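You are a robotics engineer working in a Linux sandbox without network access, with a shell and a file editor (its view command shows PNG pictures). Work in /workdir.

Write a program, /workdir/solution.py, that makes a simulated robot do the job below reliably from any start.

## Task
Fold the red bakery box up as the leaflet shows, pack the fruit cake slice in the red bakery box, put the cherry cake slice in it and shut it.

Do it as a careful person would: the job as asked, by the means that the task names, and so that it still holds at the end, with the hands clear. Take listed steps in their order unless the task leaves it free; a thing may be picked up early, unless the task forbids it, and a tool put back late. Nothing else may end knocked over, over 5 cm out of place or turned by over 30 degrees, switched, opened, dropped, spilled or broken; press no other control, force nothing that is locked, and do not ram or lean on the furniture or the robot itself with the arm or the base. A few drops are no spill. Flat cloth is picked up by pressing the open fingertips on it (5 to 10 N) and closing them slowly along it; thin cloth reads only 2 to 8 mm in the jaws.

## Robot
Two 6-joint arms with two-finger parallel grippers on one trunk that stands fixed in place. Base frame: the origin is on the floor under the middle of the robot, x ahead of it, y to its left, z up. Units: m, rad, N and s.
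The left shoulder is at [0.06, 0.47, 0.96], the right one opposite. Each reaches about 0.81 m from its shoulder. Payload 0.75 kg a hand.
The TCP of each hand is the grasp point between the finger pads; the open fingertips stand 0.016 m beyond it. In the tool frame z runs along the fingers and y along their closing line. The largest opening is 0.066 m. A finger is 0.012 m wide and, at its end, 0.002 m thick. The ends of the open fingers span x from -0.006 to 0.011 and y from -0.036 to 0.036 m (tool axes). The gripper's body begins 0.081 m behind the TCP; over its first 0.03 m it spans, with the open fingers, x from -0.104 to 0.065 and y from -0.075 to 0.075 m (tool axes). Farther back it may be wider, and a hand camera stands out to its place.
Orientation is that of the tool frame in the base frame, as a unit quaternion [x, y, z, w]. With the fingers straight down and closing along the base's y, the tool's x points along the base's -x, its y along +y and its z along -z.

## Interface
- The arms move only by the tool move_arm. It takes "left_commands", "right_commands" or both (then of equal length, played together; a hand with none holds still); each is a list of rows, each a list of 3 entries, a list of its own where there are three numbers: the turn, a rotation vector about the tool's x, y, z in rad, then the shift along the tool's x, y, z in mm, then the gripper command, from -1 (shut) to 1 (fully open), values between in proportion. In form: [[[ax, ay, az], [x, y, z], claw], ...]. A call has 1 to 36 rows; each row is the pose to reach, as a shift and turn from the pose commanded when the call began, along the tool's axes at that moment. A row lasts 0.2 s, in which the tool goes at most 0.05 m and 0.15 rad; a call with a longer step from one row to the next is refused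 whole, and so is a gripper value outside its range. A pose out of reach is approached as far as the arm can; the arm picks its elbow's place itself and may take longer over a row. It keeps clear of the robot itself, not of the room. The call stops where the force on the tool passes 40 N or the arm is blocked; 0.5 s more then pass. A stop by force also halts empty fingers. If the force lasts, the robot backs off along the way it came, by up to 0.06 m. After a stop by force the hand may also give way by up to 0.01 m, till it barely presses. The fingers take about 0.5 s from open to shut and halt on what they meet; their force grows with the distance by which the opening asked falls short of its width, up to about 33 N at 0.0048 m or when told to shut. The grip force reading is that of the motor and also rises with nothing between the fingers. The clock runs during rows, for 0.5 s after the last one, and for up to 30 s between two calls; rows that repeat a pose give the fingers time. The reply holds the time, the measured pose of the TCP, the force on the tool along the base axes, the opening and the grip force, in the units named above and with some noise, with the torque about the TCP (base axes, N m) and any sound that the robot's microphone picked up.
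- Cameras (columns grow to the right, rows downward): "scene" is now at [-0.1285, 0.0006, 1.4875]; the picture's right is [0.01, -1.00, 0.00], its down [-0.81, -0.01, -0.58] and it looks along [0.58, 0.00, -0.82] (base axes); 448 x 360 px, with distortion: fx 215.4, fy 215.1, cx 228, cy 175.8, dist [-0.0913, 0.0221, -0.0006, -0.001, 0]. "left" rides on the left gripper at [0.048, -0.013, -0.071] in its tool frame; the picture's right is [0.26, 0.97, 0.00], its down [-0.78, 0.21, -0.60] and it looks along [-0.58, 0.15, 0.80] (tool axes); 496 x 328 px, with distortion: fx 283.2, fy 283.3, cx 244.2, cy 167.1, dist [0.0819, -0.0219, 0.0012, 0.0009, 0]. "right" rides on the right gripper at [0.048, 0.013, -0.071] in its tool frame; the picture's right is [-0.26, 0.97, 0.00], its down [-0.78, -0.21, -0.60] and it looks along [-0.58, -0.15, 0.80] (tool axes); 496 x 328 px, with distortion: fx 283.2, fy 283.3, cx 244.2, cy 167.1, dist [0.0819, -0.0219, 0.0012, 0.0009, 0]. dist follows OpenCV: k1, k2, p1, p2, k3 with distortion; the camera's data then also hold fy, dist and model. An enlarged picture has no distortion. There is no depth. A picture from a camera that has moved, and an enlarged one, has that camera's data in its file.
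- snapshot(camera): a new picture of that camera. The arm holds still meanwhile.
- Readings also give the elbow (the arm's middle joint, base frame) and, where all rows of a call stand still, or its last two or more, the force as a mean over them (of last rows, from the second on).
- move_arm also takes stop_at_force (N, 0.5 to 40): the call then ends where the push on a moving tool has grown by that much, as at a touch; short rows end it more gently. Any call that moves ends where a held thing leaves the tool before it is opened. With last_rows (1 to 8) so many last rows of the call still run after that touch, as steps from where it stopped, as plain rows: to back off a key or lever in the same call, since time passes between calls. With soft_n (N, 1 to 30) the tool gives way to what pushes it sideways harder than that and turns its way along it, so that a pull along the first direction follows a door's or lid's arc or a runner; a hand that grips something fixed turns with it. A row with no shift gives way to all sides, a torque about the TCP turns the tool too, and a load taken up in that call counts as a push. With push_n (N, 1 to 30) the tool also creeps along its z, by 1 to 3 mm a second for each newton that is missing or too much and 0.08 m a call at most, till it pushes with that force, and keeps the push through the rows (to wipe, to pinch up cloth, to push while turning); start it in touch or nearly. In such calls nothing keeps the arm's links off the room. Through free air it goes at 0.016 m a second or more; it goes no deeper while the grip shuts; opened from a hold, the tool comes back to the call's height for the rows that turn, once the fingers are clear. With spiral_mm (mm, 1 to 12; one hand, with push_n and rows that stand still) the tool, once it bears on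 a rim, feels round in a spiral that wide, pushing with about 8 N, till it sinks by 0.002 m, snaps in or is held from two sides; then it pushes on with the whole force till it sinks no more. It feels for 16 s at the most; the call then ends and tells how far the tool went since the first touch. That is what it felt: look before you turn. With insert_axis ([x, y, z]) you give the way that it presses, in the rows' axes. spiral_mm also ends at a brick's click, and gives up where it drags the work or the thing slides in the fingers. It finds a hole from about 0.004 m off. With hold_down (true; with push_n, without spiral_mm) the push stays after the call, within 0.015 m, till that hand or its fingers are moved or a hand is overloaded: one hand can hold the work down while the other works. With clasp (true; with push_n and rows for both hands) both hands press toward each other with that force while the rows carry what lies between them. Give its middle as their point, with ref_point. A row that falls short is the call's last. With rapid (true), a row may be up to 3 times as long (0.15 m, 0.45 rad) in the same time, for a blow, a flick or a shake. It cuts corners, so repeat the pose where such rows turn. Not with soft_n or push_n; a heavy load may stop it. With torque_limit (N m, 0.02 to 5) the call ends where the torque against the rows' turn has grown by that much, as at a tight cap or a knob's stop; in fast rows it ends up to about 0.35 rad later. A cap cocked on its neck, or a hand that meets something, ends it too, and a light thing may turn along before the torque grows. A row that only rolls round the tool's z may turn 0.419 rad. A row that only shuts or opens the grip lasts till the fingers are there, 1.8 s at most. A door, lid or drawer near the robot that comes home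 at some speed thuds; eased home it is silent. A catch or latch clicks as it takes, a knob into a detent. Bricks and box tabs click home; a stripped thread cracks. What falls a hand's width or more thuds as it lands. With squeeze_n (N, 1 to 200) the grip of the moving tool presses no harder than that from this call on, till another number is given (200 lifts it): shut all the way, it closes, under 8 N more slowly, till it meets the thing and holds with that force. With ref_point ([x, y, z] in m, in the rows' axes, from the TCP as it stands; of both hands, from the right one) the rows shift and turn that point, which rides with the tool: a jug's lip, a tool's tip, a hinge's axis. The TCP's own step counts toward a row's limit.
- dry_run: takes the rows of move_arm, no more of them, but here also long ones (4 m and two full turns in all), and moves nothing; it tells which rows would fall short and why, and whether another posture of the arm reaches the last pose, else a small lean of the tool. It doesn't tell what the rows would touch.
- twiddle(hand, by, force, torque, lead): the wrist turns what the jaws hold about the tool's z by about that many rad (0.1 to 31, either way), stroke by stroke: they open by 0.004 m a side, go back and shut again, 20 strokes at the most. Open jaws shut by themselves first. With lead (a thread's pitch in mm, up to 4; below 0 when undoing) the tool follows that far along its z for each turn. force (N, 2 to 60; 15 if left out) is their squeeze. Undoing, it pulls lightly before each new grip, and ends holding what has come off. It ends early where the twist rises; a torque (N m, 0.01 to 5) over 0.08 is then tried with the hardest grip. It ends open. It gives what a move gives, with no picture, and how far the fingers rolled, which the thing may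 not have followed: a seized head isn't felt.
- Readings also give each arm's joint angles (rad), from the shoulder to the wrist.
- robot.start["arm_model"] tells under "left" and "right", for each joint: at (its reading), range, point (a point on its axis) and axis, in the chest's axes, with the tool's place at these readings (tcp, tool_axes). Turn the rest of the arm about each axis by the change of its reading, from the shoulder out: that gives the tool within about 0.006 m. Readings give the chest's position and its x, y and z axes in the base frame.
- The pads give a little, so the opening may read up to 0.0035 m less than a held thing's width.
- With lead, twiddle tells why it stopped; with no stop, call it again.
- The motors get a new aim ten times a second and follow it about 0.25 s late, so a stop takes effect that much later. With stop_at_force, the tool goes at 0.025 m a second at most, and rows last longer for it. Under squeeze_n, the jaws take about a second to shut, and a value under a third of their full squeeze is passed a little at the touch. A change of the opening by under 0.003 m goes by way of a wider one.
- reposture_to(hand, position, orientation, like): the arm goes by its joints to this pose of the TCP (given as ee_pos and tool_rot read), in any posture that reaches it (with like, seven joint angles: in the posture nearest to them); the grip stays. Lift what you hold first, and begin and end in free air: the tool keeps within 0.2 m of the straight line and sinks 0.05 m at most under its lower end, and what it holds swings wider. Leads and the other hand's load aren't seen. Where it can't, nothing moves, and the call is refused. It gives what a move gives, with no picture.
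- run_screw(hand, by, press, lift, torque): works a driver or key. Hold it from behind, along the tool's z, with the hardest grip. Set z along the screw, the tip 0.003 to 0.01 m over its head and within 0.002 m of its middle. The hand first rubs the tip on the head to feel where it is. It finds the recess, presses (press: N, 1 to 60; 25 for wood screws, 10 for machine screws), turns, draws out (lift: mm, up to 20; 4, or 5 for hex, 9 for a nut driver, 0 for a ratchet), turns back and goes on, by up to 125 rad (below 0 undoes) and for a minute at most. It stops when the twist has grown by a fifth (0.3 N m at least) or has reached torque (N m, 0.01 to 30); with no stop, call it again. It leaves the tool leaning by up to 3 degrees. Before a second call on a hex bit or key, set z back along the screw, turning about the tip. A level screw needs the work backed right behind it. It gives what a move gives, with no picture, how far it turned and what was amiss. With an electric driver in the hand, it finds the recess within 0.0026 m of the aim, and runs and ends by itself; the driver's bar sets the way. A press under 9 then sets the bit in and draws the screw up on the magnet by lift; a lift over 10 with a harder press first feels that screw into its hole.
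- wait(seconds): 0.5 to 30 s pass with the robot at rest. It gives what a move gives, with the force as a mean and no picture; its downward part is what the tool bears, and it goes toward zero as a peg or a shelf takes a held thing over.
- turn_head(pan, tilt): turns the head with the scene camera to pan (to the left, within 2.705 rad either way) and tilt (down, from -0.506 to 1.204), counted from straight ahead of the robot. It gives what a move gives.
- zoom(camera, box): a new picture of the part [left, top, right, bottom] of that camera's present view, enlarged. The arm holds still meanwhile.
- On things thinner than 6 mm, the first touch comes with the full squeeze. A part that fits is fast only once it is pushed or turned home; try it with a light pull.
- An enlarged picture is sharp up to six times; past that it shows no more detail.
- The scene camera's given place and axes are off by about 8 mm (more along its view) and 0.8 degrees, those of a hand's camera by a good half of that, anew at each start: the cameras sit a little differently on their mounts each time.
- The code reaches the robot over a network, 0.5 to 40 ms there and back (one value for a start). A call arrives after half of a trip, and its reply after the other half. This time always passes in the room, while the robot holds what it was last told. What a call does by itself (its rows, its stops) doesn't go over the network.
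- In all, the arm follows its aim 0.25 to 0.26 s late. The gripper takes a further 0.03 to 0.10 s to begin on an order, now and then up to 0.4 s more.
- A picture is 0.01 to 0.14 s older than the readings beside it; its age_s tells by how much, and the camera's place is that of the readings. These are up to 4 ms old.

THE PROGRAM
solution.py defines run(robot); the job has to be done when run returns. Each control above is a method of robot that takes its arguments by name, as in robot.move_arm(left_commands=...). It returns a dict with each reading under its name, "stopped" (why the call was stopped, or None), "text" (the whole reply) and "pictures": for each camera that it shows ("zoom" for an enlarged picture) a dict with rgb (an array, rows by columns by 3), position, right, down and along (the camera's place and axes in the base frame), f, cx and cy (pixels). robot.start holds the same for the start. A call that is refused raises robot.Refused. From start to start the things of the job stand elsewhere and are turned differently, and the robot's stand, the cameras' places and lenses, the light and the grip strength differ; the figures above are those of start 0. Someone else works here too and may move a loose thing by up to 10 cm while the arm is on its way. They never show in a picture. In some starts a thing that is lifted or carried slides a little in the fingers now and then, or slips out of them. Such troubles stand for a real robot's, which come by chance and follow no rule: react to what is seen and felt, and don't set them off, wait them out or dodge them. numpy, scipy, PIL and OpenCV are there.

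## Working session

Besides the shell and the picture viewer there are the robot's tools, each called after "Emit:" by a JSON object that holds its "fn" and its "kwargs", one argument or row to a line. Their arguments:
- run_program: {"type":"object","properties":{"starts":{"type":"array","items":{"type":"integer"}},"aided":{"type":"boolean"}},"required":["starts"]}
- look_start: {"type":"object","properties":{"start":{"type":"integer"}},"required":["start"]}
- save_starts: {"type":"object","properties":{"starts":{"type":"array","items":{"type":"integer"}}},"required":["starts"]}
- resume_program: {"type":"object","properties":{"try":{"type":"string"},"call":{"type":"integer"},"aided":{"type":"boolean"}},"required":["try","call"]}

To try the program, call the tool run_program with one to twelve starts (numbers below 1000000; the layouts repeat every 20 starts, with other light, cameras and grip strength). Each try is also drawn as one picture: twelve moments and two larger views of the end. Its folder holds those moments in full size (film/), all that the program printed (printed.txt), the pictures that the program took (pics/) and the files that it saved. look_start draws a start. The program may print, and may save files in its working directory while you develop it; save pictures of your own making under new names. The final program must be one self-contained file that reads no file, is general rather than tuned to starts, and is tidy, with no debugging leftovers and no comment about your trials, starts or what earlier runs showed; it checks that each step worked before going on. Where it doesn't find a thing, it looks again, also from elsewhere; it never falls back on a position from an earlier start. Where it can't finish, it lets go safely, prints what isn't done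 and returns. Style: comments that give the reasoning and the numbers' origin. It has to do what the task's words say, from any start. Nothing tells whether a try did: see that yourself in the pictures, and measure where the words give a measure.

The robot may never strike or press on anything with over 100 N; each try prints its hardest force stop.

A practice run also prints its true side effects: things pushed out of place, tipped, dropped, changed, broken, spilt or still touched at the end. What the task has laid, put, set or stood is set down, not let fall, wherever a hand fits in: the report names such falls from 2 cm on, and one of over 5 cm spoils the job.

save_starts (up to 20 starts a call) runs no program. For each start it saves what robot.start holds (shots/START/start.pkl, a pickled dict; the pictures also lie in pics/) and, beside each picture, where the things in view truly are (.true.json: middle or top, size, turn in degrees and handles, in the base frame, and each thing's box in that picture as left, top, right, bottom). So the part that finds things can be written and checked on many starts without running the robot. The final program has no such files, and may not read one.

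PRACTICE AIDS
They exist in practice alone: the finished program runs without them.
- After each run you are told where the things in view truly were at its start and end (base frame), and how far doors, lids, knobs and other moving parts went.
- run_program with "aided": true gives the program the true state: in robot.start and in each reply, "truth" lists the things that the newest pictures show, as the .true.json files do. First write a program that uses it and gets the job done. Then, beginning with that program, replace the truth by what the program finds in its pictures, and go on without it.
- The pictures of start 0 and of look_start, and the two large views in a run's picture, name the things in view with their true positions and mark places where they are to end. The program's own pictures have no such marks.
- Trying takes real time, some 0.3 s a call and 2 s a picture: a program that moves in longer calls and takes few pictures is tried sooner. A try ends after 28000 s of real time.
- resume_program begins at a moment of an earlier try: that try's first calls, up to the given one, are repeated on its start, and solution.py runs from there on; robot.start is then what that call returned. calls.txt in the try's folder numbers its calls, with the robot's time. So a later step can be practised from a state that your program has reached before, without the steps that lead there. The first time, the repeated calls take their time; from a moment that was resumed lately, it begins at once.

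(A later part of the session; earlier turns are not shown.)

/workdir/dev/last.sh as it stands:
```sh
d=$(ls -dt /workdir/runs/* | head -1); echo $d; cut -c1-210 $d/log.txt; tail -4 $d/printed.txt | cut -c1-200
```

```bash
cd /workdir; cat dev/steps.py | cut -c1-260; cat dev/debug.py dev/setup.py dev/e1.py dev/res.py dev/off.py | cut -c1-240
```

```text
SPRING=28.
def family(name): return (name,)+tuple(m for n in HINGES if PANELS[n][0]==name for m in family(n))
def edge_grip(R,d):
    """for shut fingers that push along d: offset of the leading tip corner, its height over the lowest one, and the overhang of the finger above it"""
    P=SHUT@R.T; low=P[:,2].min(); n=len(P)//8; tips=P[::n]; k=int(np.argmax(tips@d-.3*tips[:,2]))
    over=max((P[i*n+5]-tips[k])@d/(P[i*n+5,2]-tips[k,2]) for i in range(8))
    return tips[k],tips[k,2]-low,over
EDGE={'sideR':((127.8,0),(-1,0)),'sideL':((-127.8,0),(1,0)),'inner':((0,-181.2),(0,1)),'flap':((0,307),(0,-1)),'lid':((0,263.2),(0,-1))}
def edge_way(R,grip,name,along,ang,sink,N=0.,back=0.,up=0.,down=0.):
    xy,d=EDGE[name]; d=np.array([*d,0.]); off,high,over=grip; u=-frames(ang)[name][0]@d; c,s=-u@d,u[2]
    p=on_panel(ang,name,*(xy+np.abs(d[1::-1])*along),-CARD/2); sink=min(sink,max(0,p[2]-high-2)); p=p-UPV*sink-d*sink*max(over,-c/max(s,.1)); p[2]=max(p[2],high)
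    return Way(p-off-d*back+UPV*up,R,-1,-u*N-UPV*down,ang,('table',)+family(name)+(('top',) if name=='inner' else ()))
def bent(ang,name,a): return {**ang,'top':a/2,'inner':a/2} if name=='inner' else {**ang,name:a}
def lift_plans(ang,name,top,N,alongs=(0,)):
    """the fingertip stands on the table, pushes on the panel's free edge and rides up with it"""
    d=np.array([*EDGE[name][1],0.]); rest=top-(2 if name=='inner' else 1)*22
    for R in orientations((0,8,16,24,32)):
        g=edge_grip(R,d)
        if g[1]<1.2 and -.15<g[2]<.4:
            for along in alongs:
                W=lambda a,**k:edge_way(R,g,name,along,bent(ang,name,a),0,**k)
                yield g[1]+4*abs(g[2]-.15)+tilt_of(R)/40+abs(along)/40,[W(0,back=10,up=45),W(0,back=8,up=10),W(0,back=7)]+[W(a,N=N) for a in np.linspace(0,top,5)]+[W(rest,back=12,up=3),W(rest,back=15,up=35)]
def sweep_plans(name,states,rest,sink,alongs=(0,)):
    """the finger comes from behind the edge of a half raised panel and takes it through the given states"""
    d=np.array([*EDGE[name][1],0.])
    for R in orientations():
        g=edge_grip(R,d)
        if -.7<g[2]<.4:
            for along in alongs:
                W=lambda a,**k:edge_way(R,g,name,along,a,sink,**k)
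                yield 2*max(0,g[2]+.1)+tilt_of(R)/40+abs(along)/40,[W(states[0],back=16,up=45),W(states[0],back=10)]+[W(a) for a in states]+[W(rest,back=8),W(rest,back=14,up=40)]
def push_plans(name,xy,states,rest,touch=()):
    """the fingertip pushes on the outer face of an upright panel"""
    def W(R,a,back=0.,out=0.): return Way(touching(a,name,*xy,R)-frames(a)[name][0][:,2]*back-R[:,2]*out,R,-1,None,a,(name,)+touch)
    for R in orientations():
        lean=[frames(a)[name][0][:,2]@R[:,2] for a in (states[0],states[-1])]
        if lean[0]>-.62 and lean[1]>-.45:
            yield 2*max(0,.2-lean[1])+tilt_of(R)/40,[W(R,states[0],14,60),W(R,states[0],12)]+[W(R,a) for a in states]+[W(R,rest,8),W(R,rest,12,55)]
def pinch_plans(name,xy,inward,states,slants,open_mm=30.,touch=()):
    """the fingers pinch a panel at xy and turn with it through the given states"""
    g=claw_for(open_mm)
    for slant in slants:
        for flip in (1,-1):
            T=frame(Rz(np.radians(slant))@[*inward,0],[0,0,flip])
            def W(a,claw,out=0.): R=frames(a)[name][0]@T; return Way(on_panel(a,name,*xy)-R[:,2]*out,R,claw,None,a,(name,)+touch)
            yield abs(slant)/40,[W(states[0],g,65),W(states[0],g)]+[W(a,-1) for a in states]+[W(states[-1],g),W(states[-1],g,50)]
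def hold_plans(spots,states):
    for cost,(x,y) in spots:
        for R in orientations():
            p=np.array([x,y,CARD-(SHUT@R.T)[:,2].min()]); W=lambda a,out=0.:Way(p-R[:,2]*out,R,-1,None,a,('table',))
            yield cost+tilt_of(R)/40,[W(states[0],70),W(states[0],12)]+[W(a) for a in states]
def roll_plans(ang,xs=(0,)):
    """one finger rolls the inner wall over and down while the other backs the front wall from outside"""
    rel=ang['top']+ang['inner']; st=lambda f,r:{**bent(ang,'inner',r),'front':f}; touch=('front','top','inner','fearL','fearR')
    for x in xs:
        for slant in (-30,-20,-10,0,10,20,30):
            for flip in (1,-1):
                def W(a,lean,w=None,back=0.,up=0.):
                    R=Rx(np.radians(lean))@Ry(-np.radians(slant))@frame([0,0,-1],[0,flip,0]); y=R[:,1]*flip; L=on_panel(a,'inner',x,-160,-CARD/2)+[0,-back,up]
                    w=(L[1]+75.5)/y[1] if w is None else w
                    return Way(L-y*w/2,R,claw_for(w),None,a,touch)
                a0=st(ang['front'],rel); end=st(90,180)
                yield abs(slant)/30+abs(x)/30,[W(a0,20,42,22,50),W(a0,20,42,18),W(st(80,rel+15),20,42,2),W(st(90,max(65,rel+22)),20,42),W(st(90,100),20),W(st(90,120),18),W(st(90,140),14),W(st(90,160),7),W(end,0),W(end,0,30,-10),W(end,0,30,-10,55)]
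def span(a,b,n): return [{k:a.get(k,0)+(b.get(k,0)-a.get(k,0))*t for k in {*a,*b}} for t in np.linspace(0,1,n)]
BASE_SPOTS=[(0,(0,0)),(.2,(35,0)),(.2,(-35,0)),(.2,(0,35)),(.2,(0,-35))]
def bear(s,opts,press):
    F={o.h:press for o in opts}; s.press=press
    for k in range(3):
        s.follow({o.h:[o.ways[2]._replace(F=-UPV*F[o.h])] for o in opts})
        for o in opts: tr(s,f'held {F[o.h]:.0f}',o.h)
        short={h:press-s.r[h+'_ft_force'][2] for h in F}
        if max(short.values())<3: break
        F={h:F[h]+np.clip(short[h]*1.2,-5,10) for h in F}
    for o in opts: s.touched(o.h,CARD)
    return F
def drag_plans(ang,spots,goal):
    for cost,spot in spots:
        a=np.array([*spot,0.]); at=lambda t:Rz(goal[2]*t)@a+np.array([*goal[:2],0])*t
        for R in orientations(rolls=range(0,360,45)):
            z=UPV*(CARD-(SHUT@R.T)[:,2].min()); W=lambda t,out=0.:Way(at(t)+z-R[:,2]*out,R,-1,None,ang,('table',))
            yield cost+tilt_of(R)/40,[W(0,60),W(0,12),W(0),W(.33),W(.67),W(1),W(1,12),W(1,60)]
def drag(s,to):
    let_go(s); ang=s.w.ang(); P=s.plan; x=s.w.x[:3].copy(); goal=np.r_[(Rz(-x[2])@np.r_[to[:2]-x[:2],0])[:2],to[2]-x[2]]
    A=P.options(['left'],drag_plans(ang,[(0,(0,150)),(.2,(35,150)),(.4,(0,100)),(.6,(40,60))],goal),eyes=.3); B=P.options(['right'],drag_plans(ang,[(0,(0,-40)),(.1,(-40,-40))],goal),eyes=.3)
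    opts=P.pair(A,B,True); s.ready(*opts); s.follow({o.h:o.ways[1:2] for o in opts}); F=bear(s,opts,15)
    pull={o.h:unit(o.ways[5].p-o.ways[2].p)*4 for o in opts}; before=np.array([s.pose(o.h)[0] for o in opts])
    s.follow({o.h:[w._replace(F=pull[o.h]-UPV*F[o.h]) for w in o.ways[2:6]]+[o.ways[5]._replace(F=-UPV*F[o.h])] for o in opts},step=10)
    for o in opts: tr(s,f'dragged {o.ways[5].p}',o.h)
    after=np.array([s.pose(o.h)[0] for o in opts]); s.follow({o.h:o.ways[5:] for o in opts})
    u,v=before[1]-before[0],after[1]-after[0]; turn=np.arctan2(u[0]*v[1]-u[1]*v[0],u[:2]@v[:2])
    s.w.x[:2]+=(Rz(x[2])@(after.mean(0)-Rz(turn)@before.mean(0)))[:2]; s.w.x[2]+=turn; s.w.shake(8,.05); s.goal.clear()
    for n in ('scene',)+HANDS: s.look(n,reaches=(30,20,12,8,5,3,3))
def let_go(s):
    if s.holder:
        o=s.holder; s.holder=None; s.follow({o.h:[o.ways[2],o.ways[1],o.ways[0]]})
def prepare(s,plans,press=18.,spots=BASE_SPOTS,hands=HANDS):
    """chooses the working hand and the holding one, holds the box down and brings the worker to its first waypoint"""
    P=s.plan; A=P.options(hands,plans)
    if not A: raise Stuck('out of reach')
    st=[x.ang for x in A[0].ways]; st=[st[0],st[len(st)//2],st[-3],st[-1]]; B=[]; a=None
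    if s.holder:
        o=s.holder; B=P.options([o.h],[(0,o.ways[:2]+[o.ways[2]._replace(ang=x) for x in st])],eyes=0)
        try: a,b=P.pair([x for x in A if x.cost<A[0].cost+.6],B)
        except Stuck: pass
    if a is None:
        a,b=P.pair(A,P.options({h for h in HANDS for x in A if x.h!=h},hold_plans(spots,st),60,.3)); let_go(s)
        s.ready(a,b); s.look(a.h); s.follow({b.h:[b.ways[1]]})
    else: s.ready(a); s.look(a.h)
    if s.holder is None or abs(s.press-press)>3:
        bear(s,[b],press); s.holder=b
    return a
def done(s,a):
    s.w.shake(2); sync(s); s.look(a.h)
def do(s,a,i,j,**k):
    ok=s.follow({a.h:a.ways[i:j]},**k); tr(s,f'{i}:{j} aim {a.ways[i:j][-1].p}',a.h); return ok
def lift(s,name,top,N):
    a=prepare(s,lift_plans(s.w.ang(),name,top,N,(0,-30)),24.); W=a.ways
    do(s,a,1,2); s.look(a.h)
    s.follow({a.h:[W[2]._replace(p=W[2].p-UPV*3,F=-UPV*6)]},step=5); tr(s,'down',a.h); s.touched(a.h,0)
    s.follow({a.h:[W[2]._replace(F=-UPV*2),W[3]._replace(F=-UPV*2),W[3]._replace(F=W[3].F-UPV*2)]},step=5); tr(s,f'edge {W[3].p}',a.h)
    do(s,a,3,-2); do(s,a,-2,None); done(s,a)
def simple(s,plans,**k):
    a=prepare(s,plans,**k); do(s,a,1,2); do(s,a,2,-2); do(s,a,-2,None); done(s,a)
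def fold(s,name,top):
    a=s.w.ang(); return span(a,{**a,name:top},6),{**a,name:top-SPRING}
def survey(s):
    def views(h,spot):
        for R in orientations((0,15,30)):
            m=s.w.mount[h]; ray=R@unit(m['along']-.15*m['down'])
            if ray[2]<-.75: p=np.array([*spot,0])-ray*230-R@(m['position']-TIP); yield tilt_of(R)/30,[Way(p,R,1,None,s.w.ang())]*2
    for k,spots in enumerate((((20,90),(0,-70)),((60,-20),(-60,-30)))):
        A,B=s.plan.pair(*[s.plan.options([h],views(h,x)) for h,x in zip(HANDS,spots)],True,40)
        s.ready(A,B)
        for h in HANDS: s.look(h,reaches=(35,25,15,8,5,3,3) if k==0 else (15,8,5,3,3),mount=k==0)
    s.look('scene',reaches=(20,12,8,5,3,3))
DBG={'views':[],'n':0,'f':open('log.txt','w')}
np.set_printoptions(precision=1)
def log(*a): print(*a,file=DBG['f'],flush=True)
def true_angles(r):
    d={t['name']:t for t in r.get('truth') or []}
    return {n:d['red bakery box '+v]['now'] for n,v in TRUE.items() if 'red bakery box '+v in d},d.get('red bakery box')
def tr(s,tag='',h=None):
    a,b=true_angles(s.r)
    log(f'#{s.calls}',tag,'TRUE',' '.join(f'{k}={v:.1f}' for k,v in a.items() if abs(v)>.25),(b['centre'],b['yaw'],b['tilt']) if b else '',f"{s.pose(h)[0]} F{s.r[h+'_ft_force']} w{s.r[h+'_grip_width']*1000:.1f}" if h else '')
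def debug_view(s,name,c,q,info,tag,r):
    DBG['n']+=1; s.calls+=1; a,b=true_angles(r); e=s.w.ang()
    if 'truth' in r: s.r['truth']=r['truth']
    log(f"#{s.calls} v{DBG['n']}",name,tag,(info['inl'],info['n'],round(info['z'],1)) if info else None,'box',s.w.x[:2],round(np.degrees(s.w.x[2]),1),' '.join(f"{k}={v:.0f}"+(f"/{a[k]:.0f}" if k in a else '') for k,v in e.items() if abs(v)>
    cv2.imwrite(f"v{DBG['n']:03d}_{name}.jpg",draw(s.w.camera(name,c,q),e)[...,::-1])
def save_state(s,name='state'):
    pickle.dump(DBG['views'],open('views.pkl','wb'))
DBG['states']={}
def snap(s):
    DBG['states'][s.calls]=pickle.dumps({k:v for k,v in s.__dict__.items() if k not in('robot','r','w','plan')}|{'holder':s.holder and (*s.holder[:2],[tuple(x) for x in s.holder.ways],*s.holder[3:]),'w':s.w.__dict__,'blocks':s.plan.blocks})
_took=Rig.took
def _took2(s,r): _took(s,r); snap(s)
Rig.took=_took2
_dv=debug_view
def debug_view(s,*a): _dv(s,*a); snap(s)
def save_state(s):
    pickle.dump(DBG['views'],open('views.pkl','wb')); pickle.dump(DBG['states'],open('states.pkl','wb'))
def resumed(robot):
    import base64
    d=pickle.loads(base64.b64decode(RESUME)); w=World.__new__(World); w.__dict__.update(d.pop('w')); s=Rig.__new__(Rig); s.aimq={}; s.goal={}; s.load={h:np.zeros(3) for h in HANDS}; s.last={}; s.holder=None; s.plan=Planner(w); s.plan.blocks
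    if 'left_ee_pos' not in s.r: s.took(robot.wait(seconds=.5))
    return s
def setup(robot):
    b=[t for t in robot.start['truth'] if t['name']=='red bakery box'][0]
    w=World(b['centre'][0]*1000,b['centre'][1]*1000,np.radians(b['yaw'])); w.P[:3,:3]=np.diag([1,1,.005])**2
    s=Rig(robot,w)
    for h in HANDS: log(h,s.calibrate(h,robot.start['pictures'][h],robot.start))
    return s
def fin(p,R,side,w=66.):
    """tool tip-centre for a given place of one fingertip"""
    return np.asarray(p,float)-R[:,1]*side*w/2
def gap(s):
    def al(h):
        p,R=s.w.true(h,s.q[h]); f=finger_spheres(33+33*s.claw[h]); b=BODY; S=np.vstack([f,b]); return np.c_[S[:,:3]@R.T+p*1000,S[:,3]]
    S,T=al('left'),al('right'); return round((np.linalg.norm(S[:,None,:3]-T[None,:,:3],axis=2)-S[:,None,3]-T[None,:,3]).min())
def first_looks(s):
    s.jump('left',s.solve('left',np.array([-90,130,130.]),aim(-50,0)))
    s.look('left',reaches=(35,25,15,8,5,3,3))
    s.jump('right',s.solve('right',np.array([-20,-120,110.]),aim(55,10)))
    s.look('right',reaches=(35,25,15,8,5,3,3))
    s.look('scene',reaches=(20,12,8,5,3,3))
def zoom_tip(s,h,P,k=45):
    c=s.robot.start['pictures'][h] if 'pictures' in s.robot.start and h in s.robot.start['pictures'] else dict(f=283.2,cx=244.2,cy=167.1)
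    u,v=project({**s.w.mount[h],'f':283.2,'cx':244.2,'cy':167.1},P); u=np.clip(u,k,495-k); v=np.clip(v,k*.7,327-k*.7)
    s.robot.zoom(camera=h,box=[int(u-k),int(v-k*.7),int(u+k),int(v+k*.7)]); s.calls+=1
def sync(s):
    a,b=true_angles(s.r)
    for n,v in a.items(): s.w.expect(n,v,1.)
def run(robot):
    s=setup(robot); t0=time.time()
    try:
        survey(s); drag(s,np.array([385,135,np.radians(37)]))
        for n in ('sideL','sideR'):
            lift(s,n,52,11)
            if s.w.ang()[n]<8: return
            simple(s,sweep_plans(n,*fold(s,n,118),12,(0,-35)))
    except Exception: import traceback; log(traceback.format_exc()[-900:])
    finally: save_state(s); log(time.time()-t0,s.r['time_s'])
import sys,pickle,base64,glob
d=glob.glob(f'/workdir/runs/{int(sys.argv[1]):03d}_*')[0]
open('/workdir/dev/resume.py','w').write('RESUME=%r\n'%base64.b64encode(pickle.load(open(d+'/states.pkl','rb'))[int(sys.argv[2])]))
print(d, [l for l in open(d+'/calls.txt') if l.split()[0]==sys.argv[2]])
import os; os.chdir('/tmp')
exec(''.join(open('/workdir/dev/%s.py'%n).read() for n in ('base','model','shape','core','plan','steps')))
def log(*a): print(*a)
```

```bash
cd /workdir; cat dev/model.py | cut -c1-240; cat /tmp/t2.py | cut -c1-240
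```

```text
TABLE=0.74; CARD=3.0
def _mirror(p): return [(-x,y) for x,y in p]
def _sym(p): return p+_mirror(p)[::-1]
_side=[(76.5,-70.7),(127.8,-70.7),(127.8,70.7),(76.5,70.7)]
_fear=[(80,-70.7),(80,-130.3),(116.5,-130.3),(126.3,-111.5),(126.3,-70.7)]
_bear=[(80,70.7),(80,129.3),(116.5,129.3),(126.3,110),(126.3,70.7)]
_wing=[(72,131.5),(80,133.7),(88,138.7),(96,146.7),(104,157),(116,178),(116,239.5),(72,257)]
# name: parent, hinge point, hinge axis, outline
PANELS={'base':(None,(0,0),(1,0),_sym([(76.5,-74),(76.5,74)])),
 'sideR':('base',(76.5,0),(0,-1),_side),'sideL':('base',(-76.5,0),(0,1),_mirror(_side)),
 'fearR':('sideR',(0,-70.7),(-1,0),_fear),'fearL':('sideL',(0,-70.7),(-1,0),_mirror(_fear)),
 'bearR':('sideR',(0,70.7),(1,0),_bear),'bearL':('sideL',(0,70.7),(1,0),_mirror(_bear)),
 'front':('base',(0,-74),(-1,0),_sym([(78,-74),(78,-125.2)])),
 'top':('front',(0,-125.2),(-1,0),_sym([(74.5,-125.2),(74.5,-132)])),
 'inner':('top',(0,-132),(-1,0),_sym([(74,-132),(71.3,-181.2)])),
 'back':('base',(0,74),(1,0),_sym([(77.5,74),(77.5,125.2)])),
 'lid':('back',(0,125.2),(1,0),_sym([(72.5,125.2),(72.5,263.2)])),
 'wingR':('lid',(72,0),(0,-1),_wing),'wingL':('lid',(-72,0),(0,1),_mirror(_wing)),
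 'flap':('lid',(0,263.2),(1,0),_sym([(68,263.2),(56.5,307)]))}
NAMES=list(PANELS); HINGES=NAMES[1:]
TRUE={'sideR':'right side','sideL':'left side','fearR':'right front ear','fearL':'left front ear','bearR':'right back ear','bearL':'left back ear','front':'front wall','top':'wall top','inner':'inner wall','back':'back wall','lid':'lid','wi
def panel_frames(ang):
    """flat coordinates (mm, z=0 mid card) -> box frame (mm, z=0 table)"""
    F={'base':(np.eye(3),np.array([0,0,CARD/2]))}
    for n in HINGES:
        par,pt,ax,_=PANELS[n]; R,t=F[par]; a=np.radians(ang.get(n,0)); Q=Rx(a*ax[0]) if ax[0] else Ry(a*ax[1]); o=np.array([*pt,0.])
        F[n]=(R@Q,t+R@(o-Q@o))
    return F
def _inside(poly,xy,margin=0.):
    p=np.array(poly,float); e=np.roll(p,-1,0)-p; n=np.c_[e[:,1],-e[:,0]]/np.linalg.norm(e,axis=1)[:,None]
    n*=np.sign(((p-p.mean(0))*n).sum(1))[:,None]
    return (xy@n.T-(p*n).sum(1)).max(-1)<margin
def _edge_samples(step=4.):
    S=[]
    for i,n in enumerate(NAMES):
        p=np.array(PANELS[n][3],float)
        for a,b in zip(p,np.roll(p,-1,0)):
            L=np.linalg.norm(b-a); t=(b-a)/L; o=np.array([t[1],-t[0]]); o*=np.sign(o@(a-p.mean(0)))
            k=max(1,int(L/step))
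            for s in (np.arange(k)+.5)/k:
                x=a+(b-a)*s
                if any(_inside(PANELS[m][3],x+o*.8,.01) for m in NAMES if m!=n): continue
                if n=='inner' and o[1]<-.9 and 24<abs(x[0])<61:
                    if not 27<abs(x[0])<58: continue
                    x=x+o*3
                if n=='base': continue
                S.append([i,*x,*o])
    for sx in (1,-1):
        for x in np.arange(27,59,4.): S+= [[0,sx*x,-66.2,0,-1],[0,sx*x,-70.2,0,1]]
        S+=[[0,sx*24,-68.2,sx,0],[0,sx*60.5,-68.2,-sx,0]]*2
    return np.array(S)
EDGES=_edge_samples()
def redness(rgb):
    f=cv2.GaussianBlur(rgb.astype(np.float32),(0,0),.7)
    return (f[...,0]-.5*(f[...,1]+f[...,2]))
def cam_in(c,R,t):
    """camera c seen from a frame (R,t in m), in mm"""
    d=dict(c); d['position']=R.T@(np.array(c['position'])-t)*1000
    for k in ('right','down','along'): d[k]=R.T@np.array(c[k])
    return d
def edge_points(ang,eye,rows=EDGES,side=None):
    F=panel_frames(ang); idx=rows[:,0].astype(int)
    R=np.array([F[n][0] for n in NAMES])[idx]; t=np.array([F[n][1] for n in NAMES])[idx]
    P=R[:,:,0]*rows[:,1:2]+R[:,:,1]*rows[:,2:3]+t; N=R[:,:,2]
    facing=((eye-P)*N).sum(1)/np.linalg.norm(eye-P,axis=1)
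    if side is None: side=np.sign(facing)
    return P+N*side[:,None]*CARD/2,R[:,:,0]*rows[:,3:4]+R[:,:,1]*rows[:,4:5],N,facing
def hidden(ang,eye,P,own,margin=1.):
    F=panel_frames(ang); out=np.zeros(len(P),bool)
    for i,n in enumerate(NAMES):
        R,t=F[n]; e=R.T@(eye-t); q=(P-t)@R; s=e[2]/(e[2]-q[:,2]+1e-9)
        out|=(own!=i)&(s>0)&(q[:,2]*np.sign(e[2])<0)&_inside(PANELS[n][3],e[:2]+(q[:,:2]-e[:2])*s[:,None],margin)
    return out
def moved(c,d,about):
    """camera turned by d[3:] (rad) about a point and shifted by d[:3]"""
    Q=rm(d[3:]); o=dict(c); o['position']=about+Q@(c['position']-about)+d[:3]
    for k in ('right','down','along'): o[k]=Q@c[k]
    return o
def draw(c,ang,rgb=None,sc=2):
    im=cv2.resize(c['rgb'] if rgb is None else rgb,None,fx=sc,fy=sc,interpolation=cv2.INTER_CUBIC)
    P,O,N,f=edge_points(ang,c['position']); v=~hidden(ang,c['position'],P,EDGES[:,0])&((P-c['position'])@c['along']>20)
    for u in (project(c,P[v])+.5)*sc-.5:
        if np.abs(u).max()<5000: cv2.circle(im,(int(round(u[0])),int(round(u[1]))),1,(0,255,0),-1)
    return im
def find_edges(c,ang,red,bad,reach):
    eye=c['position']; P,O,N,facing=edge_points(ang,eye)
    ok=(np.abs(facing)>.15)&((P-eye)@c['along']>25)&~hidden(ang,eye,P,EDGES[:,0])
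    u=project(c,P); T=np.cross(N,O); t=project(c,P+T*.5)-u; n=np.c_[t[:,1],-t[:,0]]; n/=np.linalg.norm(n,axis=1)[:,None]+1e-9
    n*=np.sign((n*(project(c,P+O*.5)-u)).sum(1))[:,None]
    H,W=red.shape; ok&=(u[:,0]>2)&(u[:,0]<W-3)&(u[:,1]>2)&(u[:,1]<H-3)
    i=np.flatnonzero(ok)
    if len(i)==0: return i,u[i],n[i],facing[i]
    s=np.arange(-reach-2,reach+2.01,.5); g=(u[i,None]+n[i,None]*s[None,:,None]).astype(np.float32)
    prof=cv2.remap(red,g[...,0],g[...,1],cv2.INTER_LINEAR,borderMode=cv2.BORDER_REPLICATE); b=cv2.remap(bad,g[...,0],g[...,1],cv2.INTER_NEAREST,borderValue=1)
    lvl=np.percentile(prof.max(1),70)
    drop=(prof[:,:-6]-prof[:,6:])/(prof[:,:-6]+.25*lvl); drop[(b[:,:-6]+b[:,6:])>0]=0; s=s[3:-3]
    drop=np.where(prof[:,:-6]>.3*lvl,drop,0)
    k=np.argmax(np.minimum(drop,.6)*(1-.4*np.abs(s)/reach),1); r=np.arange(len(i))
    grad=(prof[:,2:-4]-prof[:,4:-2]); w=np.maximum(grad,0)**2*(np.abs(np.arange(len(s))-k[:,None])<=4)
    at=(w*s).sum(1)/(w.sum(1)+1e-6); good=drop[r,k]>.25
    return i[good],(u[i]+n[i]*at[:,None])[good],n[i][good],np.sign(facing[i][good])
def finger_mask(rgb):
    f=cv2.GaussianBlur(rgb.astype(np.float32),(0,0),1); m=((f.max(2)<.5*np.percentile(f.max(2),85))&(f[...,0]<1.5*f[...,1]+8)).astype(np.uint8)
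    m=cv2.morphologyEx(m,cv2.MORPH_OPEN,np.ones((7,7),np.uint8))
    return cv2.dilate(m,np.ones((9,9),np.uint8))
def fit(c,ang,about,prior,free={},reaches=(30,20,12,8,5,3,3)):
    red=redness(c['rgb']); bad=finger_mask(c['rgb']); names=list(free); x=np.zeros(6+len(names)); sig=np.r_[prior,[free[n] for n in names]]
    st=lambda x:(moved(c,x[:6],about),{**ang,**{n:ang.get(n,0)+x[6+j] for j,n in enumerate(names)}})
    eps=np.r_[[.05]*3,[2e-4]*3,[.05]*len(names)]
    for reach in reaches:
        cc,a=st(x); i,uv,n,side=find_edges(cc,a,red,bad,reach)
        if len(i)<8: return cc,a,x,None
        def res(x):
            cc,a=st(x); return ((project(cc,edge_points(a,cc['position'],EDGES[i],side)[0])-uv)*n).sum(1)
        r=res(x); J=np.column_stack([(res(x+np.eye(len(x))[j]*eps[j])-r)/eps[j] for j in range(len(x))]); d=np.zeros(len(x))
        for k in range(8):
            e=r+J@d; sc=max(.7,reach/3*.8**k); w=1/(1+(e/sc)**2)**2/(2*sc)**2
            A=J.T@(J*w[:,None])+np.diag(sig**-2.); d=-np.linalg.solve(A,J.T@(w*r)+x/sig**2)
        x=x+d
    e=res(x); cc,a=st(x)
    return cc,a,x,dict(n=len(i),inl=int((np.abs(e)<1.5).sum()),rms=float(np.sqrt(np.median(e**2))),sd=np.sqrt(np.diag(np.linalg.inv(A))),i=i,e=e)
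TIPX=3.3; TIPZ=16.
def finger_edges(w):
    P=[];D=[];O=[]
    for s in (1,-1):
        y=w/2
        for u in np.linspace(2,30,12):
            P.append([8.25+.2*u,s*(y+1.8+.42*u),15.9-u]); D.append([.2,s*.42,-1]); O.append([1,0,.3])
            P.append([-1.65-.35*u,s*(y-.1+.1*u),15.9-u]); D.append([-.35,s*.1,-1]); O.append([0,-s,0])
        for x in np.linspace(.3,6.3,6): P.append([x,s*(y-.1),15.9]); D.append([1,0,0]); O.append([0,-s,0])
    return np.array(P),np.array(D),np.array(O)
def fit_mount(c,w):
    """c: hand camera in the tool frame (mm); w: opening in mm"""
    P,D,O=finger_edges(w); g=cv2.GaussianBlur(c['rgb'].astype(np.float32).max(2),(0,0),.7); g=np.log(g+15); x=np.zeros(6); sig=np.array([4,4,4,.005,.005,.005]); eps=[.05]*3+[2e-4]*3
    pr=lambda x,P:project(moved(c,x,c['position']),P)
    for reach in (40,25,15,8,4,3,3):
        u=pr(x,P); t=pr(x,P+D*.3)-u; n=np.c_[t[:,1],-t[:,0]]; n/=np.linalg.norm(n,axis=1)[:,None]; n*=np.sign((n*(pr(x,P+O*.3)-u)).sum(1))[:,None]
        s=np.arange(-reach,reach+.01,.5); q=(u[:,None]+n[:,None]*s[None,:,None]).astype(np.float32)
        prof=cv2.remap(g,q[...,0],q[...,1],cv2.INTER_LINEAR,borderMode=cv2.BORDER_REPLICATE); gr=prof[:,2:]-prof[:,:-2]; k=gr.argmax(1); s=s[1:-1]
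        lin=np.exp(prof); wt=np.maximum(lin[:,2:]-lin[:,:-2],0)**2*(np.abs(np.arange(len(s))-k[:,None])<=4); r=-(wt*s).sum(1)/(wt.sum(1)+1e-9)
        ok=(gr.max(1)>.1)&(u[:,0]>5)&(u[:,0]<g.shape[1]-6)&(u[:,1]<g.shape[0]-6)
        J=np.column_stack([((pr(x+np.eye(6)[j]*eps[j],P)-u)*n).sum(1)/eps[j] for j in range(6)]); d=np.zeros(6)
        for k in range(8):
            e=r+J@d; sc=max(.6,reach/2*.75**k); wgt=ok/(1+(e/sc)**2)**2/sc**2
            d=-np.linalg.solve(J.T@(J*wgt[:,None])+np.diag(sig**-2.),J.T@(wgt*r)+x/sig**2)
        x=x+d
    return moved(c,x,c['position']),x,float((ok&(np.abs(r+J@d)<1)).mean())
def cam_out(c,R,t):
    d=dict(c); d['position']=R@c['position']/1000+t
    for k in ('right','down','along'): d[k]=R@c[k]
    return d
def cam_R(c): return np.column_stack([c['right'],c['down'],c['along']])
exec(open('/workdir/dev/off.py').read())
import sys
def log(*a): pass
Z={n:0. for n in HINGES}
S1={**Z,'sideL':90}; S2={**S1,'sideR':90}; E1={**S2,'fearL':85}; E2={**E1,'fearR':85}
F0=bent(E2,'inner',24); F1={**bent(E2,'inner',30),'front':65}; T={**bent(E2,'inner',180),'front':90,'fearL':90,'fearR':90}
T2={**T,'bearL':88,'bearR':88}
def fold(a,n,a0,a1): return span({**a,n:a0},{**a,n:a1},5),{**a,n:a1-28}
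acts={
 'liftL':lambda:lift_plans(Z,'sideL',50,10,(0,-30)),'foldL':lambda:sweep_plans('sideL',*fold(Z,'sideL',22,118),12,(0,-35)),
 'liftR':lambda:lift_plans(S1,'sideR',50,10,(0,-30)),'foldR':lambda:sweep_plans('sideR',*fold(S1,'sideR',22,118),12,(0,-35)),
 'fearL':lambda:push_plans('fearL',(-108,-112),*fold(S2,'fearL',0,112)),'fearR':lambda:push_plans('fearR',(108,-112),*fold(E1,'fearR',0,112)),
 'liftI':lambda:lift_plans(E2,'inner',68,8),'raiseF':lambda:sweep_plans('inner',[F0]+span({**bent(E2,'inner',45),'front':8},{**bent(E2,'inner',50),'front':92},5),F1,14),
 'roll':lambda:roll_plans(F1,(0,20,-20)),
 'bearL':lambda:push_plans('bearL',(-108,112),*fold(T,'bearL',0,116)),'bearR':lambda:push_plans('bearR',(108,112),*fold({**T,'bearL':88},'bearR',0,116)),
 'liftF':lambda:lift_plans(T2,'flap',60,10),
}
L={**T2,'back':65,'flap':28}; L2={**L,'wingL':98,'wingR':98}; LA={**L,'flap':102}
acts.update({
 'A_flap':lambda:pinch_plans('flap',(0,282),(0,-1),span({**T2,'flap':40},{**T2,'flap':132},4)+[{**T2,'flap':104},{**T2,'flap':85,'back':55},{**T2,'flap':102,'back':33}],range(-60,61,15),20),
 'A_raise':lambda:sweep_plans('lid',span({**LA,'back':33},{**LA,'back':92,'lid':16},5),LA,20,(0,-35,35)),
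 'A_w1L':lambda:pinch_plans('wingL',(-100,225),(0,-1),span(LA,{**LA,'wingL':78},4)+[{**LA,'wingL':52}],range(-60,61,15),24),
 'A_w1R':lambda:pinch_plans('wingR',(100,225),(0,-1),span(LA,{**LA,'wingR':78},4)+[{**LA,'wingR':52}],range(-60,61,15),24),
 'A_w2L':lambda:push_plans('wingL',(-102,200),*fold(LA,'wingL',52,126)),'A_w2R':lambda:push_plans('wingR',(102,200),*fold(LA,'wingR',52,126)),
 'B_raise':lambda:sweep_plans('flap',span({**L,'back':0},{**L,'back':92,'lid':16,'flap':34},6),L,16,(0,-30,30)),
 'B_wL':lambda:pinch_plans('wingL',(-104,228),(0,-1),span(L,{**L,'wingL':126},5)+[{**L,'wingL':98}],range(-60,61,10),24),
 'B_wR':lambda:pinch_plans('wingR',(104,228),(0,-1),span(L,{**L,'wingR':126},5)+[{**L,'wingR':98}],range(-60,61,10),24),
 'B_flap':lambda:pinch_plans('flap',(0,284),(0,-1),span(L2,{**L2,'flap':132,'back':15},5)+[{**L2,'flap':104,'back':37}],range(-60,61,15),20),
 'B_flap2':lambda:pinch_plans('flap',(0,284),(0,-1),span(L2,{**L2,'flap':132,'back':45},5)+[{**L2,'flap':104,'back':65}],range(-60,61,15),20),
})
if __name__=='__main__':
  names=sys.argv[1].split(','); poses=eval(sys.argv[2]); plans={n:list(acts[n]()) for n in names}
  for b in poses:
    w=World(b[0],b[1],np.radians(b[2])); P=Planner(w); out=[]
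    for n in names:
        A=P.options(HANDS,plans[n])
        if not A: out.append(f'{n}:--'); continue
        st=[x.ang for x in A[0].ways]; B=P.options({'left','right'}-({A[0].h} if all(a.h==A[0].h for a in A) else set()),hold_plans(BASE_SPOTS,[st[0],st[len(st)//2],st[-3],st[-1]]))
        try: a,h=P.pair(A,B); out.append(f'{n}:{a.h[0]}{a.cost:.1f}+{P.cost-a.cost:.1f}'+(str(describe(a.ways[1].R)) if len(sys.argv)>3 else ''))
        except Stuck: out.append(f'{n}:x{len(A)}/{len(B)}')
    print(b,' '.join(out),flush=True)
```

View /workdir/pics/leaf2.png

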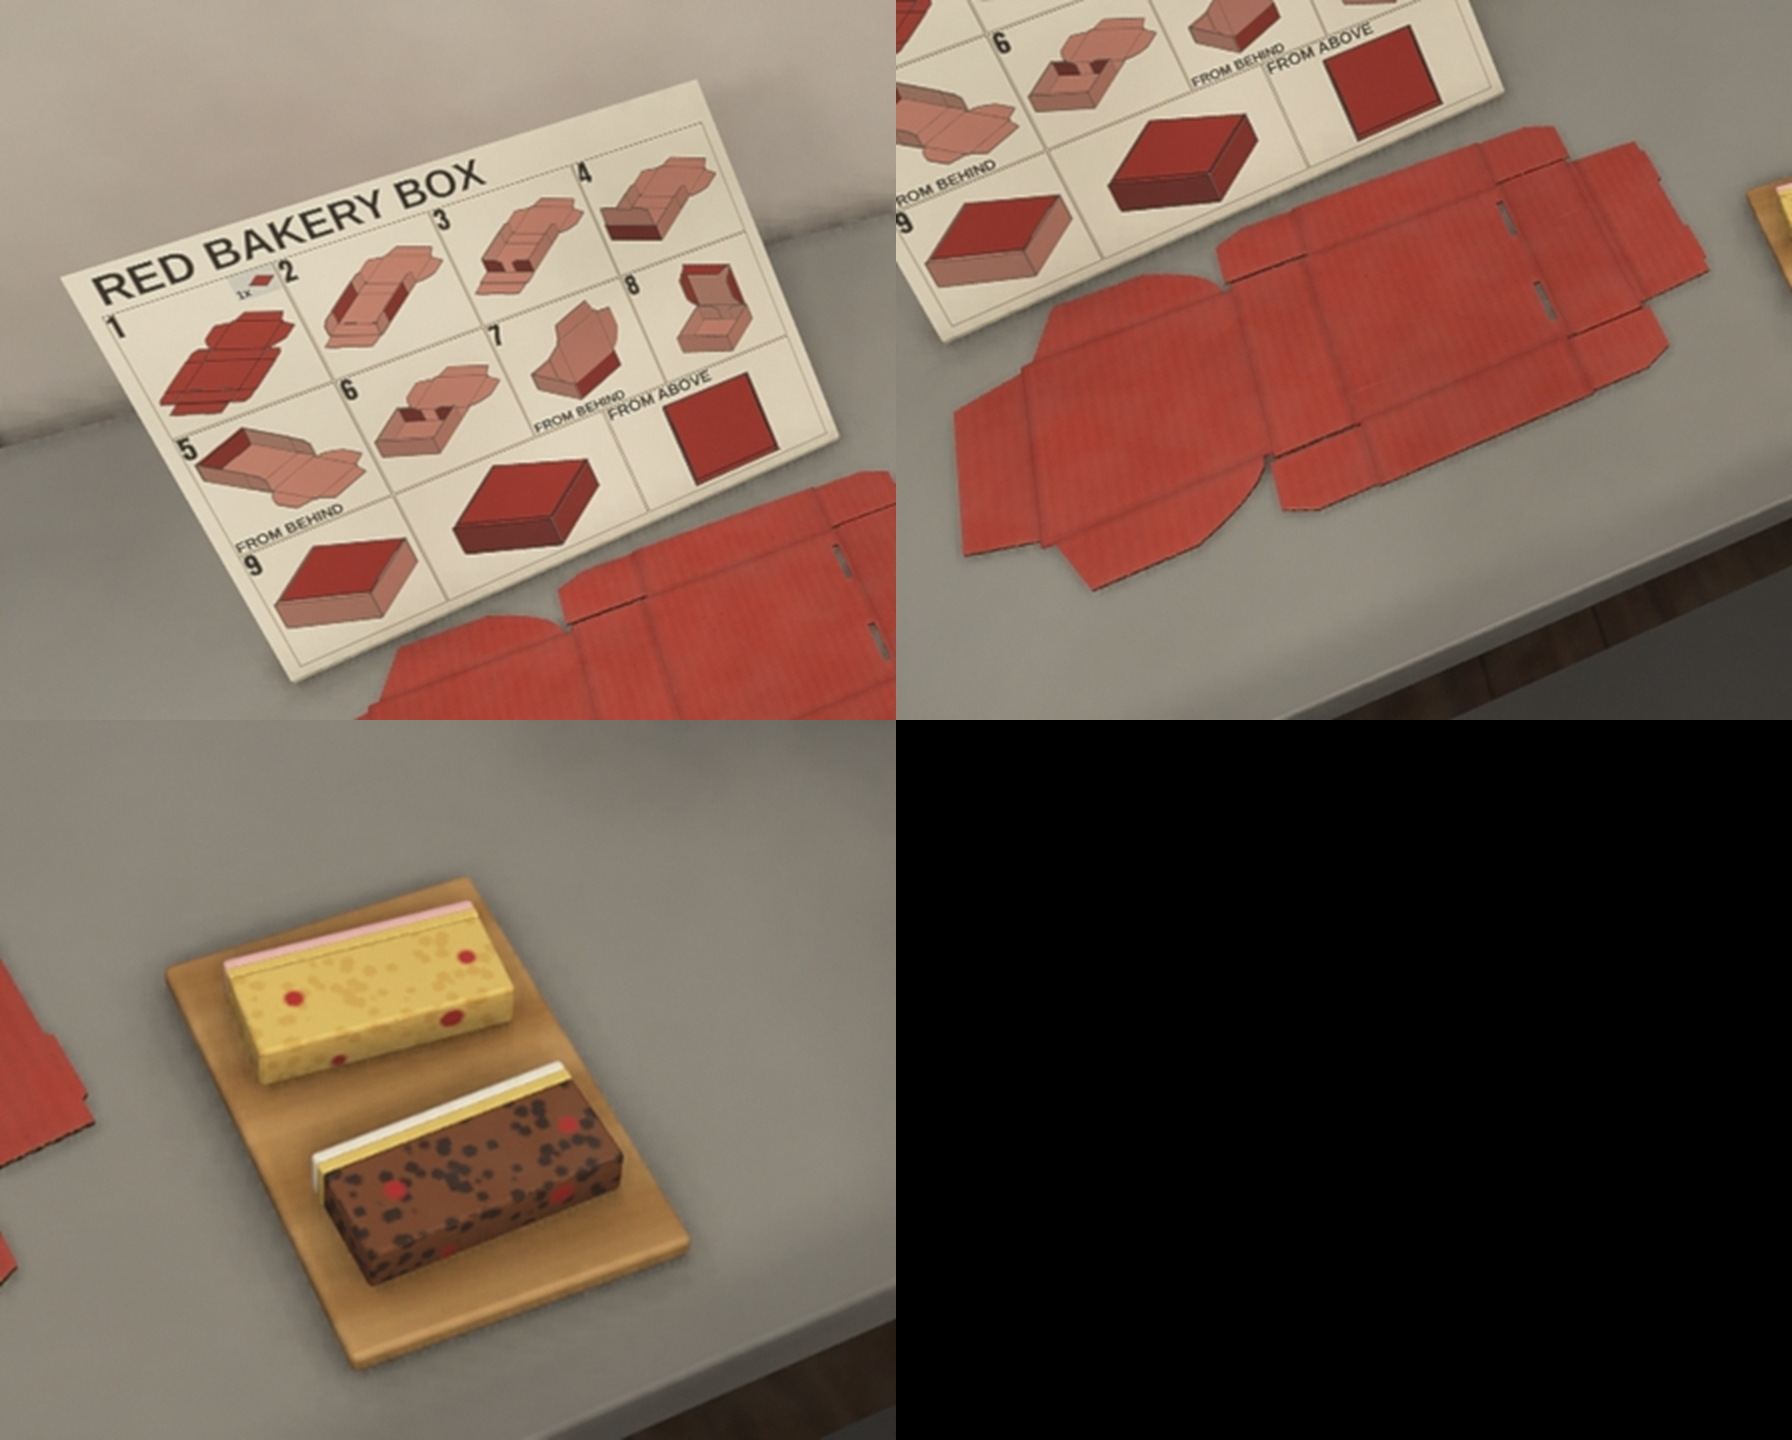

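```bash
cd /workdir; sh dev/last.sh; ls runs | tail -12; cut -c1-160 runs/023_*/log.txt | tail -30; cut -c1-160 runs/024_*/log.txt | tail -30
```

```text
/workdir/runs/030_start0
left 0.9833333333333333
right 0.65
pair cost 0.7 gap 80 [('left', 0.1, 55, (0, 0, 90)), ('right', 0.6, 87, (30, 15, 30))] 25 25
mount 0.9833333333333333
#2 v1 left  (261, 263, 1.1) box [351. 151.] 32.0  ([0.351, 0.151, 0.741], 32.0, 0)
mount 1.0
#3 v2 right  (169, 172, 3.2) box [351.  151.1] 32.1  ([0.351, 0.151, 0.741], 32.0, 0)
pair cost 0.4 gap 50 [('left', 0.2, 99, (0, 0, 120)), ('right', 0.1, 77, (0, 0, -60))] 25 25
#5 v3 left  (166, 166, 0.4) box [351.  151.1] 32.1  ([0.351, 0.151, 0.741], 32.0, 0)
#6 v4 right  (243, 246, 1.5) box [351.  151.1] 32.1  ([0.351, 0.151, 0.741], 32.0, 0)
#7 v5 scene  (270, 270, 1.3) box [351.  151.1] 32.1  ([0.351, 0.151, 0.741], 32.0, 0)
pair cost 1.4 gap 27 [('left', 0.5, 18, (90, 12, 180)), ('right', 0.9, 54, (60, 24, 30))] 25 25
#11 held 15 TRUE wingL=0.3 ([0.351, 0.151, 0.741], 32.0, 0) [ -1.4 149.6   5.6] F[3.8, -4.0, 28.7] w0.0
#11 held 15 TRUE wingL=0.3 ([0.351, 0.151, 0.741], 32.0, 0) [-43.1 -43.7   4. ] F[-10.9, -24.4, 17.0] w0.0
felt left 1.5 sd 2.5
felt right -1.0 sd 2.0
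#12 dragged [  7.4 117.7   4. ] TRUE wingL=0.3 ([0.378, 0.14, 0.741], 36.0, 0) [  6.1 122.7   4.5] F[-9.4, 10.5, 23.5] w0.0
#12 dragged [-16.2 -75.    5.1] TRUE wingL=0.3 ([0.378, 0.14, 0.741], 36.0, 0) [-18.1 -76.4   5.1] F[-8.9, -13.9, 12.6] w0.0
#14 v6 scene  (244, 245, 0.9) box [378.8 141.3] 36.1  ([0.379, 0.141, 0.742], 36.0, 0)
#15 v7 left  (99, 101, 0.3) box [378.9 141.2] 36.1  ([0.379, 0.141, 0.742], 36.0, 0)
#16 v8 right  (39, 40, 0.7) box [378.9 141.3] 36.1  ([0.379, 0.141, 0.742], 36.0, 0)
pair cost 3.0 gap 28 [('right', 2.6, 14, (-30, 8, 60)), ('left', 0.4, 78, (0, 0, 90))] 50 82
#19 v9 right  (48, 48, 0.6) box [378.8 141.3] 36.1  ([0.379, 0.141, 0.742], 36.0, 0)
#21 held 24 TRUE  ([0.379, 0.141, 0.741], 36.0, 0) [33.   4.9  4. ] F[-3.9, 1.8, 30.4] w0.0
felt left 1.0 sd 2.0
#22 1:2 aim [-137.7  -35.    10.6] TRUE  ([0.379, 0.141, 0.741], 36.0, 0) [-138.3  -35.3   11.9] F[-1.1, -0.4, 3.9] w0.0
#23 v10 right  (22, 22, 0.2) box [378.8 141.3] 36.1  ([0.379, 0.141, 0.741], 36.0, 0)
#24 down TRUE  ([0.379, 0.141, 0.741], 36.0, 0) [-139.1  -35.7    0.4] F[-11.4, -27.3, 14.0] w0.0
felt right -0.1 sd 1.2
#25 edge [-129.7  -35.     0.6] TRUE  ([0.38, 0.141, 0.741], 36.0, 0) [-113.5  -50.2    5.4] F[0.9, 2.1, -7.1] w0.0
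#26 3:-2 aim [-111.1  -35.    41.1] TRUE  ([0.38, 0.141, 0.741], 36.0, 0) [-105.7  -45.2   36.7] F[-8.8, -19.4, 2.0] w0.0
#27 -2:None aim [-138.5  -35.    61. ] TRUE  ([0.38, 0.141, 0.741], 36.0, 0) [-138.8  -35.3   60.4] F[3.3, 9.9, -6.3] w0.0
#28 v11 right  (50, 50, 0.4) box [379.3 141.5] 36.1  ([0.38, 0.141, 0.741], 36.0, 0)
45.22795581817627 39.3
021_start4
022_start4
023_start4
024_start4
025_start0
026_start0
027_start12
027_start5
027_start8
028_start5
029_start5
030_start0
#10 hold TRUE  ([0.42, -0.006, 0.741], -5.0, 0) [ 40.3 -30.7   7.3] F[14.5, 10.3, 16.2] w0.3
#11 gap 55 tip [-134.4   10.6   29.8] F [-8.3, 15.9, 3.7] z [0.742, 0.741] TRUE  ([0.42, -0.006, 0.741], -5.0, 0) 
#12 gap 49 tip [-134.5    9.8    9.6] F [-8.3, 14.1, 4.6] z [0.742, 0.741] TRUE  ([0.42, -0.006, 0.741], -5.0, 0) 
#13 v1 left  (103, 103, 1.4) box [419.4  -7. ] -4.7  ([0.42, -0.006, 0.741], -5.0, 0)
#14 gap 45 tip [-127.9   10.7    1.6] F [-13.0, 17.2, 6.6] z [0.741, 0.741] TRUE  ([0.42, -0.006, 0.741], -5.0, 0) 
#15 gap 45 tip [-127.1   11.4    1.8] F [-14.9, 9.6, -1.5] z [0.742, 0.741] TRUE  ([0.42, -0.006, 0.741], -5.0, 0) 
#16 gap 45 tip [-126.2   12.2    3.8] F [-8.1, -3.5, -10.0] z [0.742, 0.741] TRUE sideL=2.2 ([0.42, -0.006, 0.741], -5.0, 0) 
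#17 gap 45 tip [-126.5   11.5    2.5] F [-4.6, -1.2, 5.7] z [0.742, 0.741] TRUE sideL=1.2 ([0.42, -0.007, 0.741], -5.0, 0) 
#18 gap 48 tip [-131.3   11.5    3.5] F [10.3, -19.9, -6.7] z [0.742, 0.741] TRUE  ([0.42, -0.007, 0.741], -5.0, 0) 
#19 v2 left  (96, 101, 1.5) box [419.5  -9.1] -4.9  ([0.42, -0.007, 0.741], -5.0, 0)
#20 gap 44 tip [-128.4   10.8    1.1] F [-12.9, 17.7, 6.6] z [0.742, 0.741] TRUE  ([0.42, -0.007, 0.741], -5.0, 0) 
#21 gap 44 tip [-125.5   12.6    1.3] F [-17.8, 12.4, -3.2] z [0.742, 0.741] TRUE  ([0.421, -0.007, 0.741], -6.0, 0) 
#22 gap 41 tip [-115.7   17.2   26.7] F [-18.4, 10.1, -3.5] z [0.754, 0.741] TRUE sideL=29.9 ([0.424, -0.007, 0.741], -8.0, 0) 
#23 gap 19 tip [-94.1  14.9  42. ] F [-9.0, 14.9, -0.1] z [0.746, 0.741] TRUE sideL=9.3 ([0.424, -0.007, 0.741], -8.0, 0) 
#24 gap 34 tip [-111.3   10.6   44.7] F [11.9, -20.9, -4.2] z [0.746, 0.741] TRUE sideL=9.3 ([0.424, -0.007, 0.741], -8.0, 0) 
#25 gap 48 tip [-124.9    9.7   40.7] F [11.0, -19.9, -4.7] z [0.746, 0.741] TRUE sideL=9.3 ([0.424, -0.007, 0.741], -8.0, 0) 
#26 gap 57 tip [-134.2   10.4   30. ] F [11.4, -19.3, -5.3] z [0.746, 0.741] TRUE sideL=9.3 ([0.424, -0.007, 0.741], -8.0, 0) 
#27 v1 left  (117, 117, 0.8) box [423.6  -8.1] -7.6 sideL=10/10 ([0.424, -0.007, 0.741], -8.0, 0)
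#28 gap 80 tip [-135.4    8.7   20.2] F [6.6, -18.6, -6.9] TRUE sideL=10.1 ([0.424, -0.007, 0.741], -8.0, 0) 
#29 gap 74 tip [-125.    10.7    3.3] F [-8.5, 16.1, 5.4] TRUE sideL=10.1 ([0.424, -0.007, 0.741], -8.0, 0) 
#30 gap 67 tip [-116.9    9.7   22.8] F [-4.7, 3.4, -12.2] TRUE sideL=33.7 ([0.424, -0.007, 0.741], -8.0, 0) 
#31 gap 70 tip [-122.1    8.2    8.2] F [0.5, -5.0, 4.7] TRUE sideL=18.1 ([0.424, -0.007, 0.741], -8.0, 0) 
#32 gap 57 tip [-100.5    9.6   34.2] F [-8.4, 13.6, -3.7] TRUE sideL=57.8 ([0.424, -0.007, 0.741], -8.0, 0) 
#33 gap 66 tip [-113.7   10.3   21.3] F [1.1, -4.4, 2.0] TRUE sideL=36.6 ([0.424, -0.007, 0.741], -8.0, 0) 
#34 gap 38 tip [-81.9  10.7  41.1] F [-11.7, 20.5, 0.7] TRUE sideL=85.5 ([0.423, -0.007, 0.741], -8.0, 0) 
#35 gap 58 tip [-100.8   10.5   36.9] F [8.5, -19.1, -7.0] TRUE sideL=59.0 ([0.423, -0.007, 0.741], -8.0, 0) 
#36 gap 23 tip [-66.3   7.6  40.9] F [-12.6, 18.2, 3.8] TRUE sideL=108.6 ([0.423, -0.007, 0.741], -8.0, 0) 
#37 gap 42 tip [-86.    8.8  42.7] F [8.5, -20.0, -5.7] TRUE sideL=80.0 ([0.423, -0.007, 0.741], -8.0, 0) 
#38 gap 9 tip [-52.7   6.7  34.1] F [-12.7, 18.3, 4.3] TRUE sideL=130.3 ([0.423, -0.007, 0.741], -8.0, 0) 
#39 gap 28 tip [-71.2   9.6  43.2] F [9.3, -19.9, -5.5] TRUE sideL=101.2 ([0.423, -0.007, 0.741], -8.0, 0) 
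#40 waited TRUE sideL=99.5 ([0.423, -0.007, 0.741], -8.0, 0) 
#41 v2 left  (174, 181, 0.7) box [422.7  -7.7] -7.6 sideL=100/100 ([0.423, -0.007, 0.741], -8.0, 0)
#42 v3 scene  (259, 260, 1.1) box [422.2  -7. ] -8.1 sideL=100/100 ([0.423, -0.007, 0.741], -8.0, 0)
```

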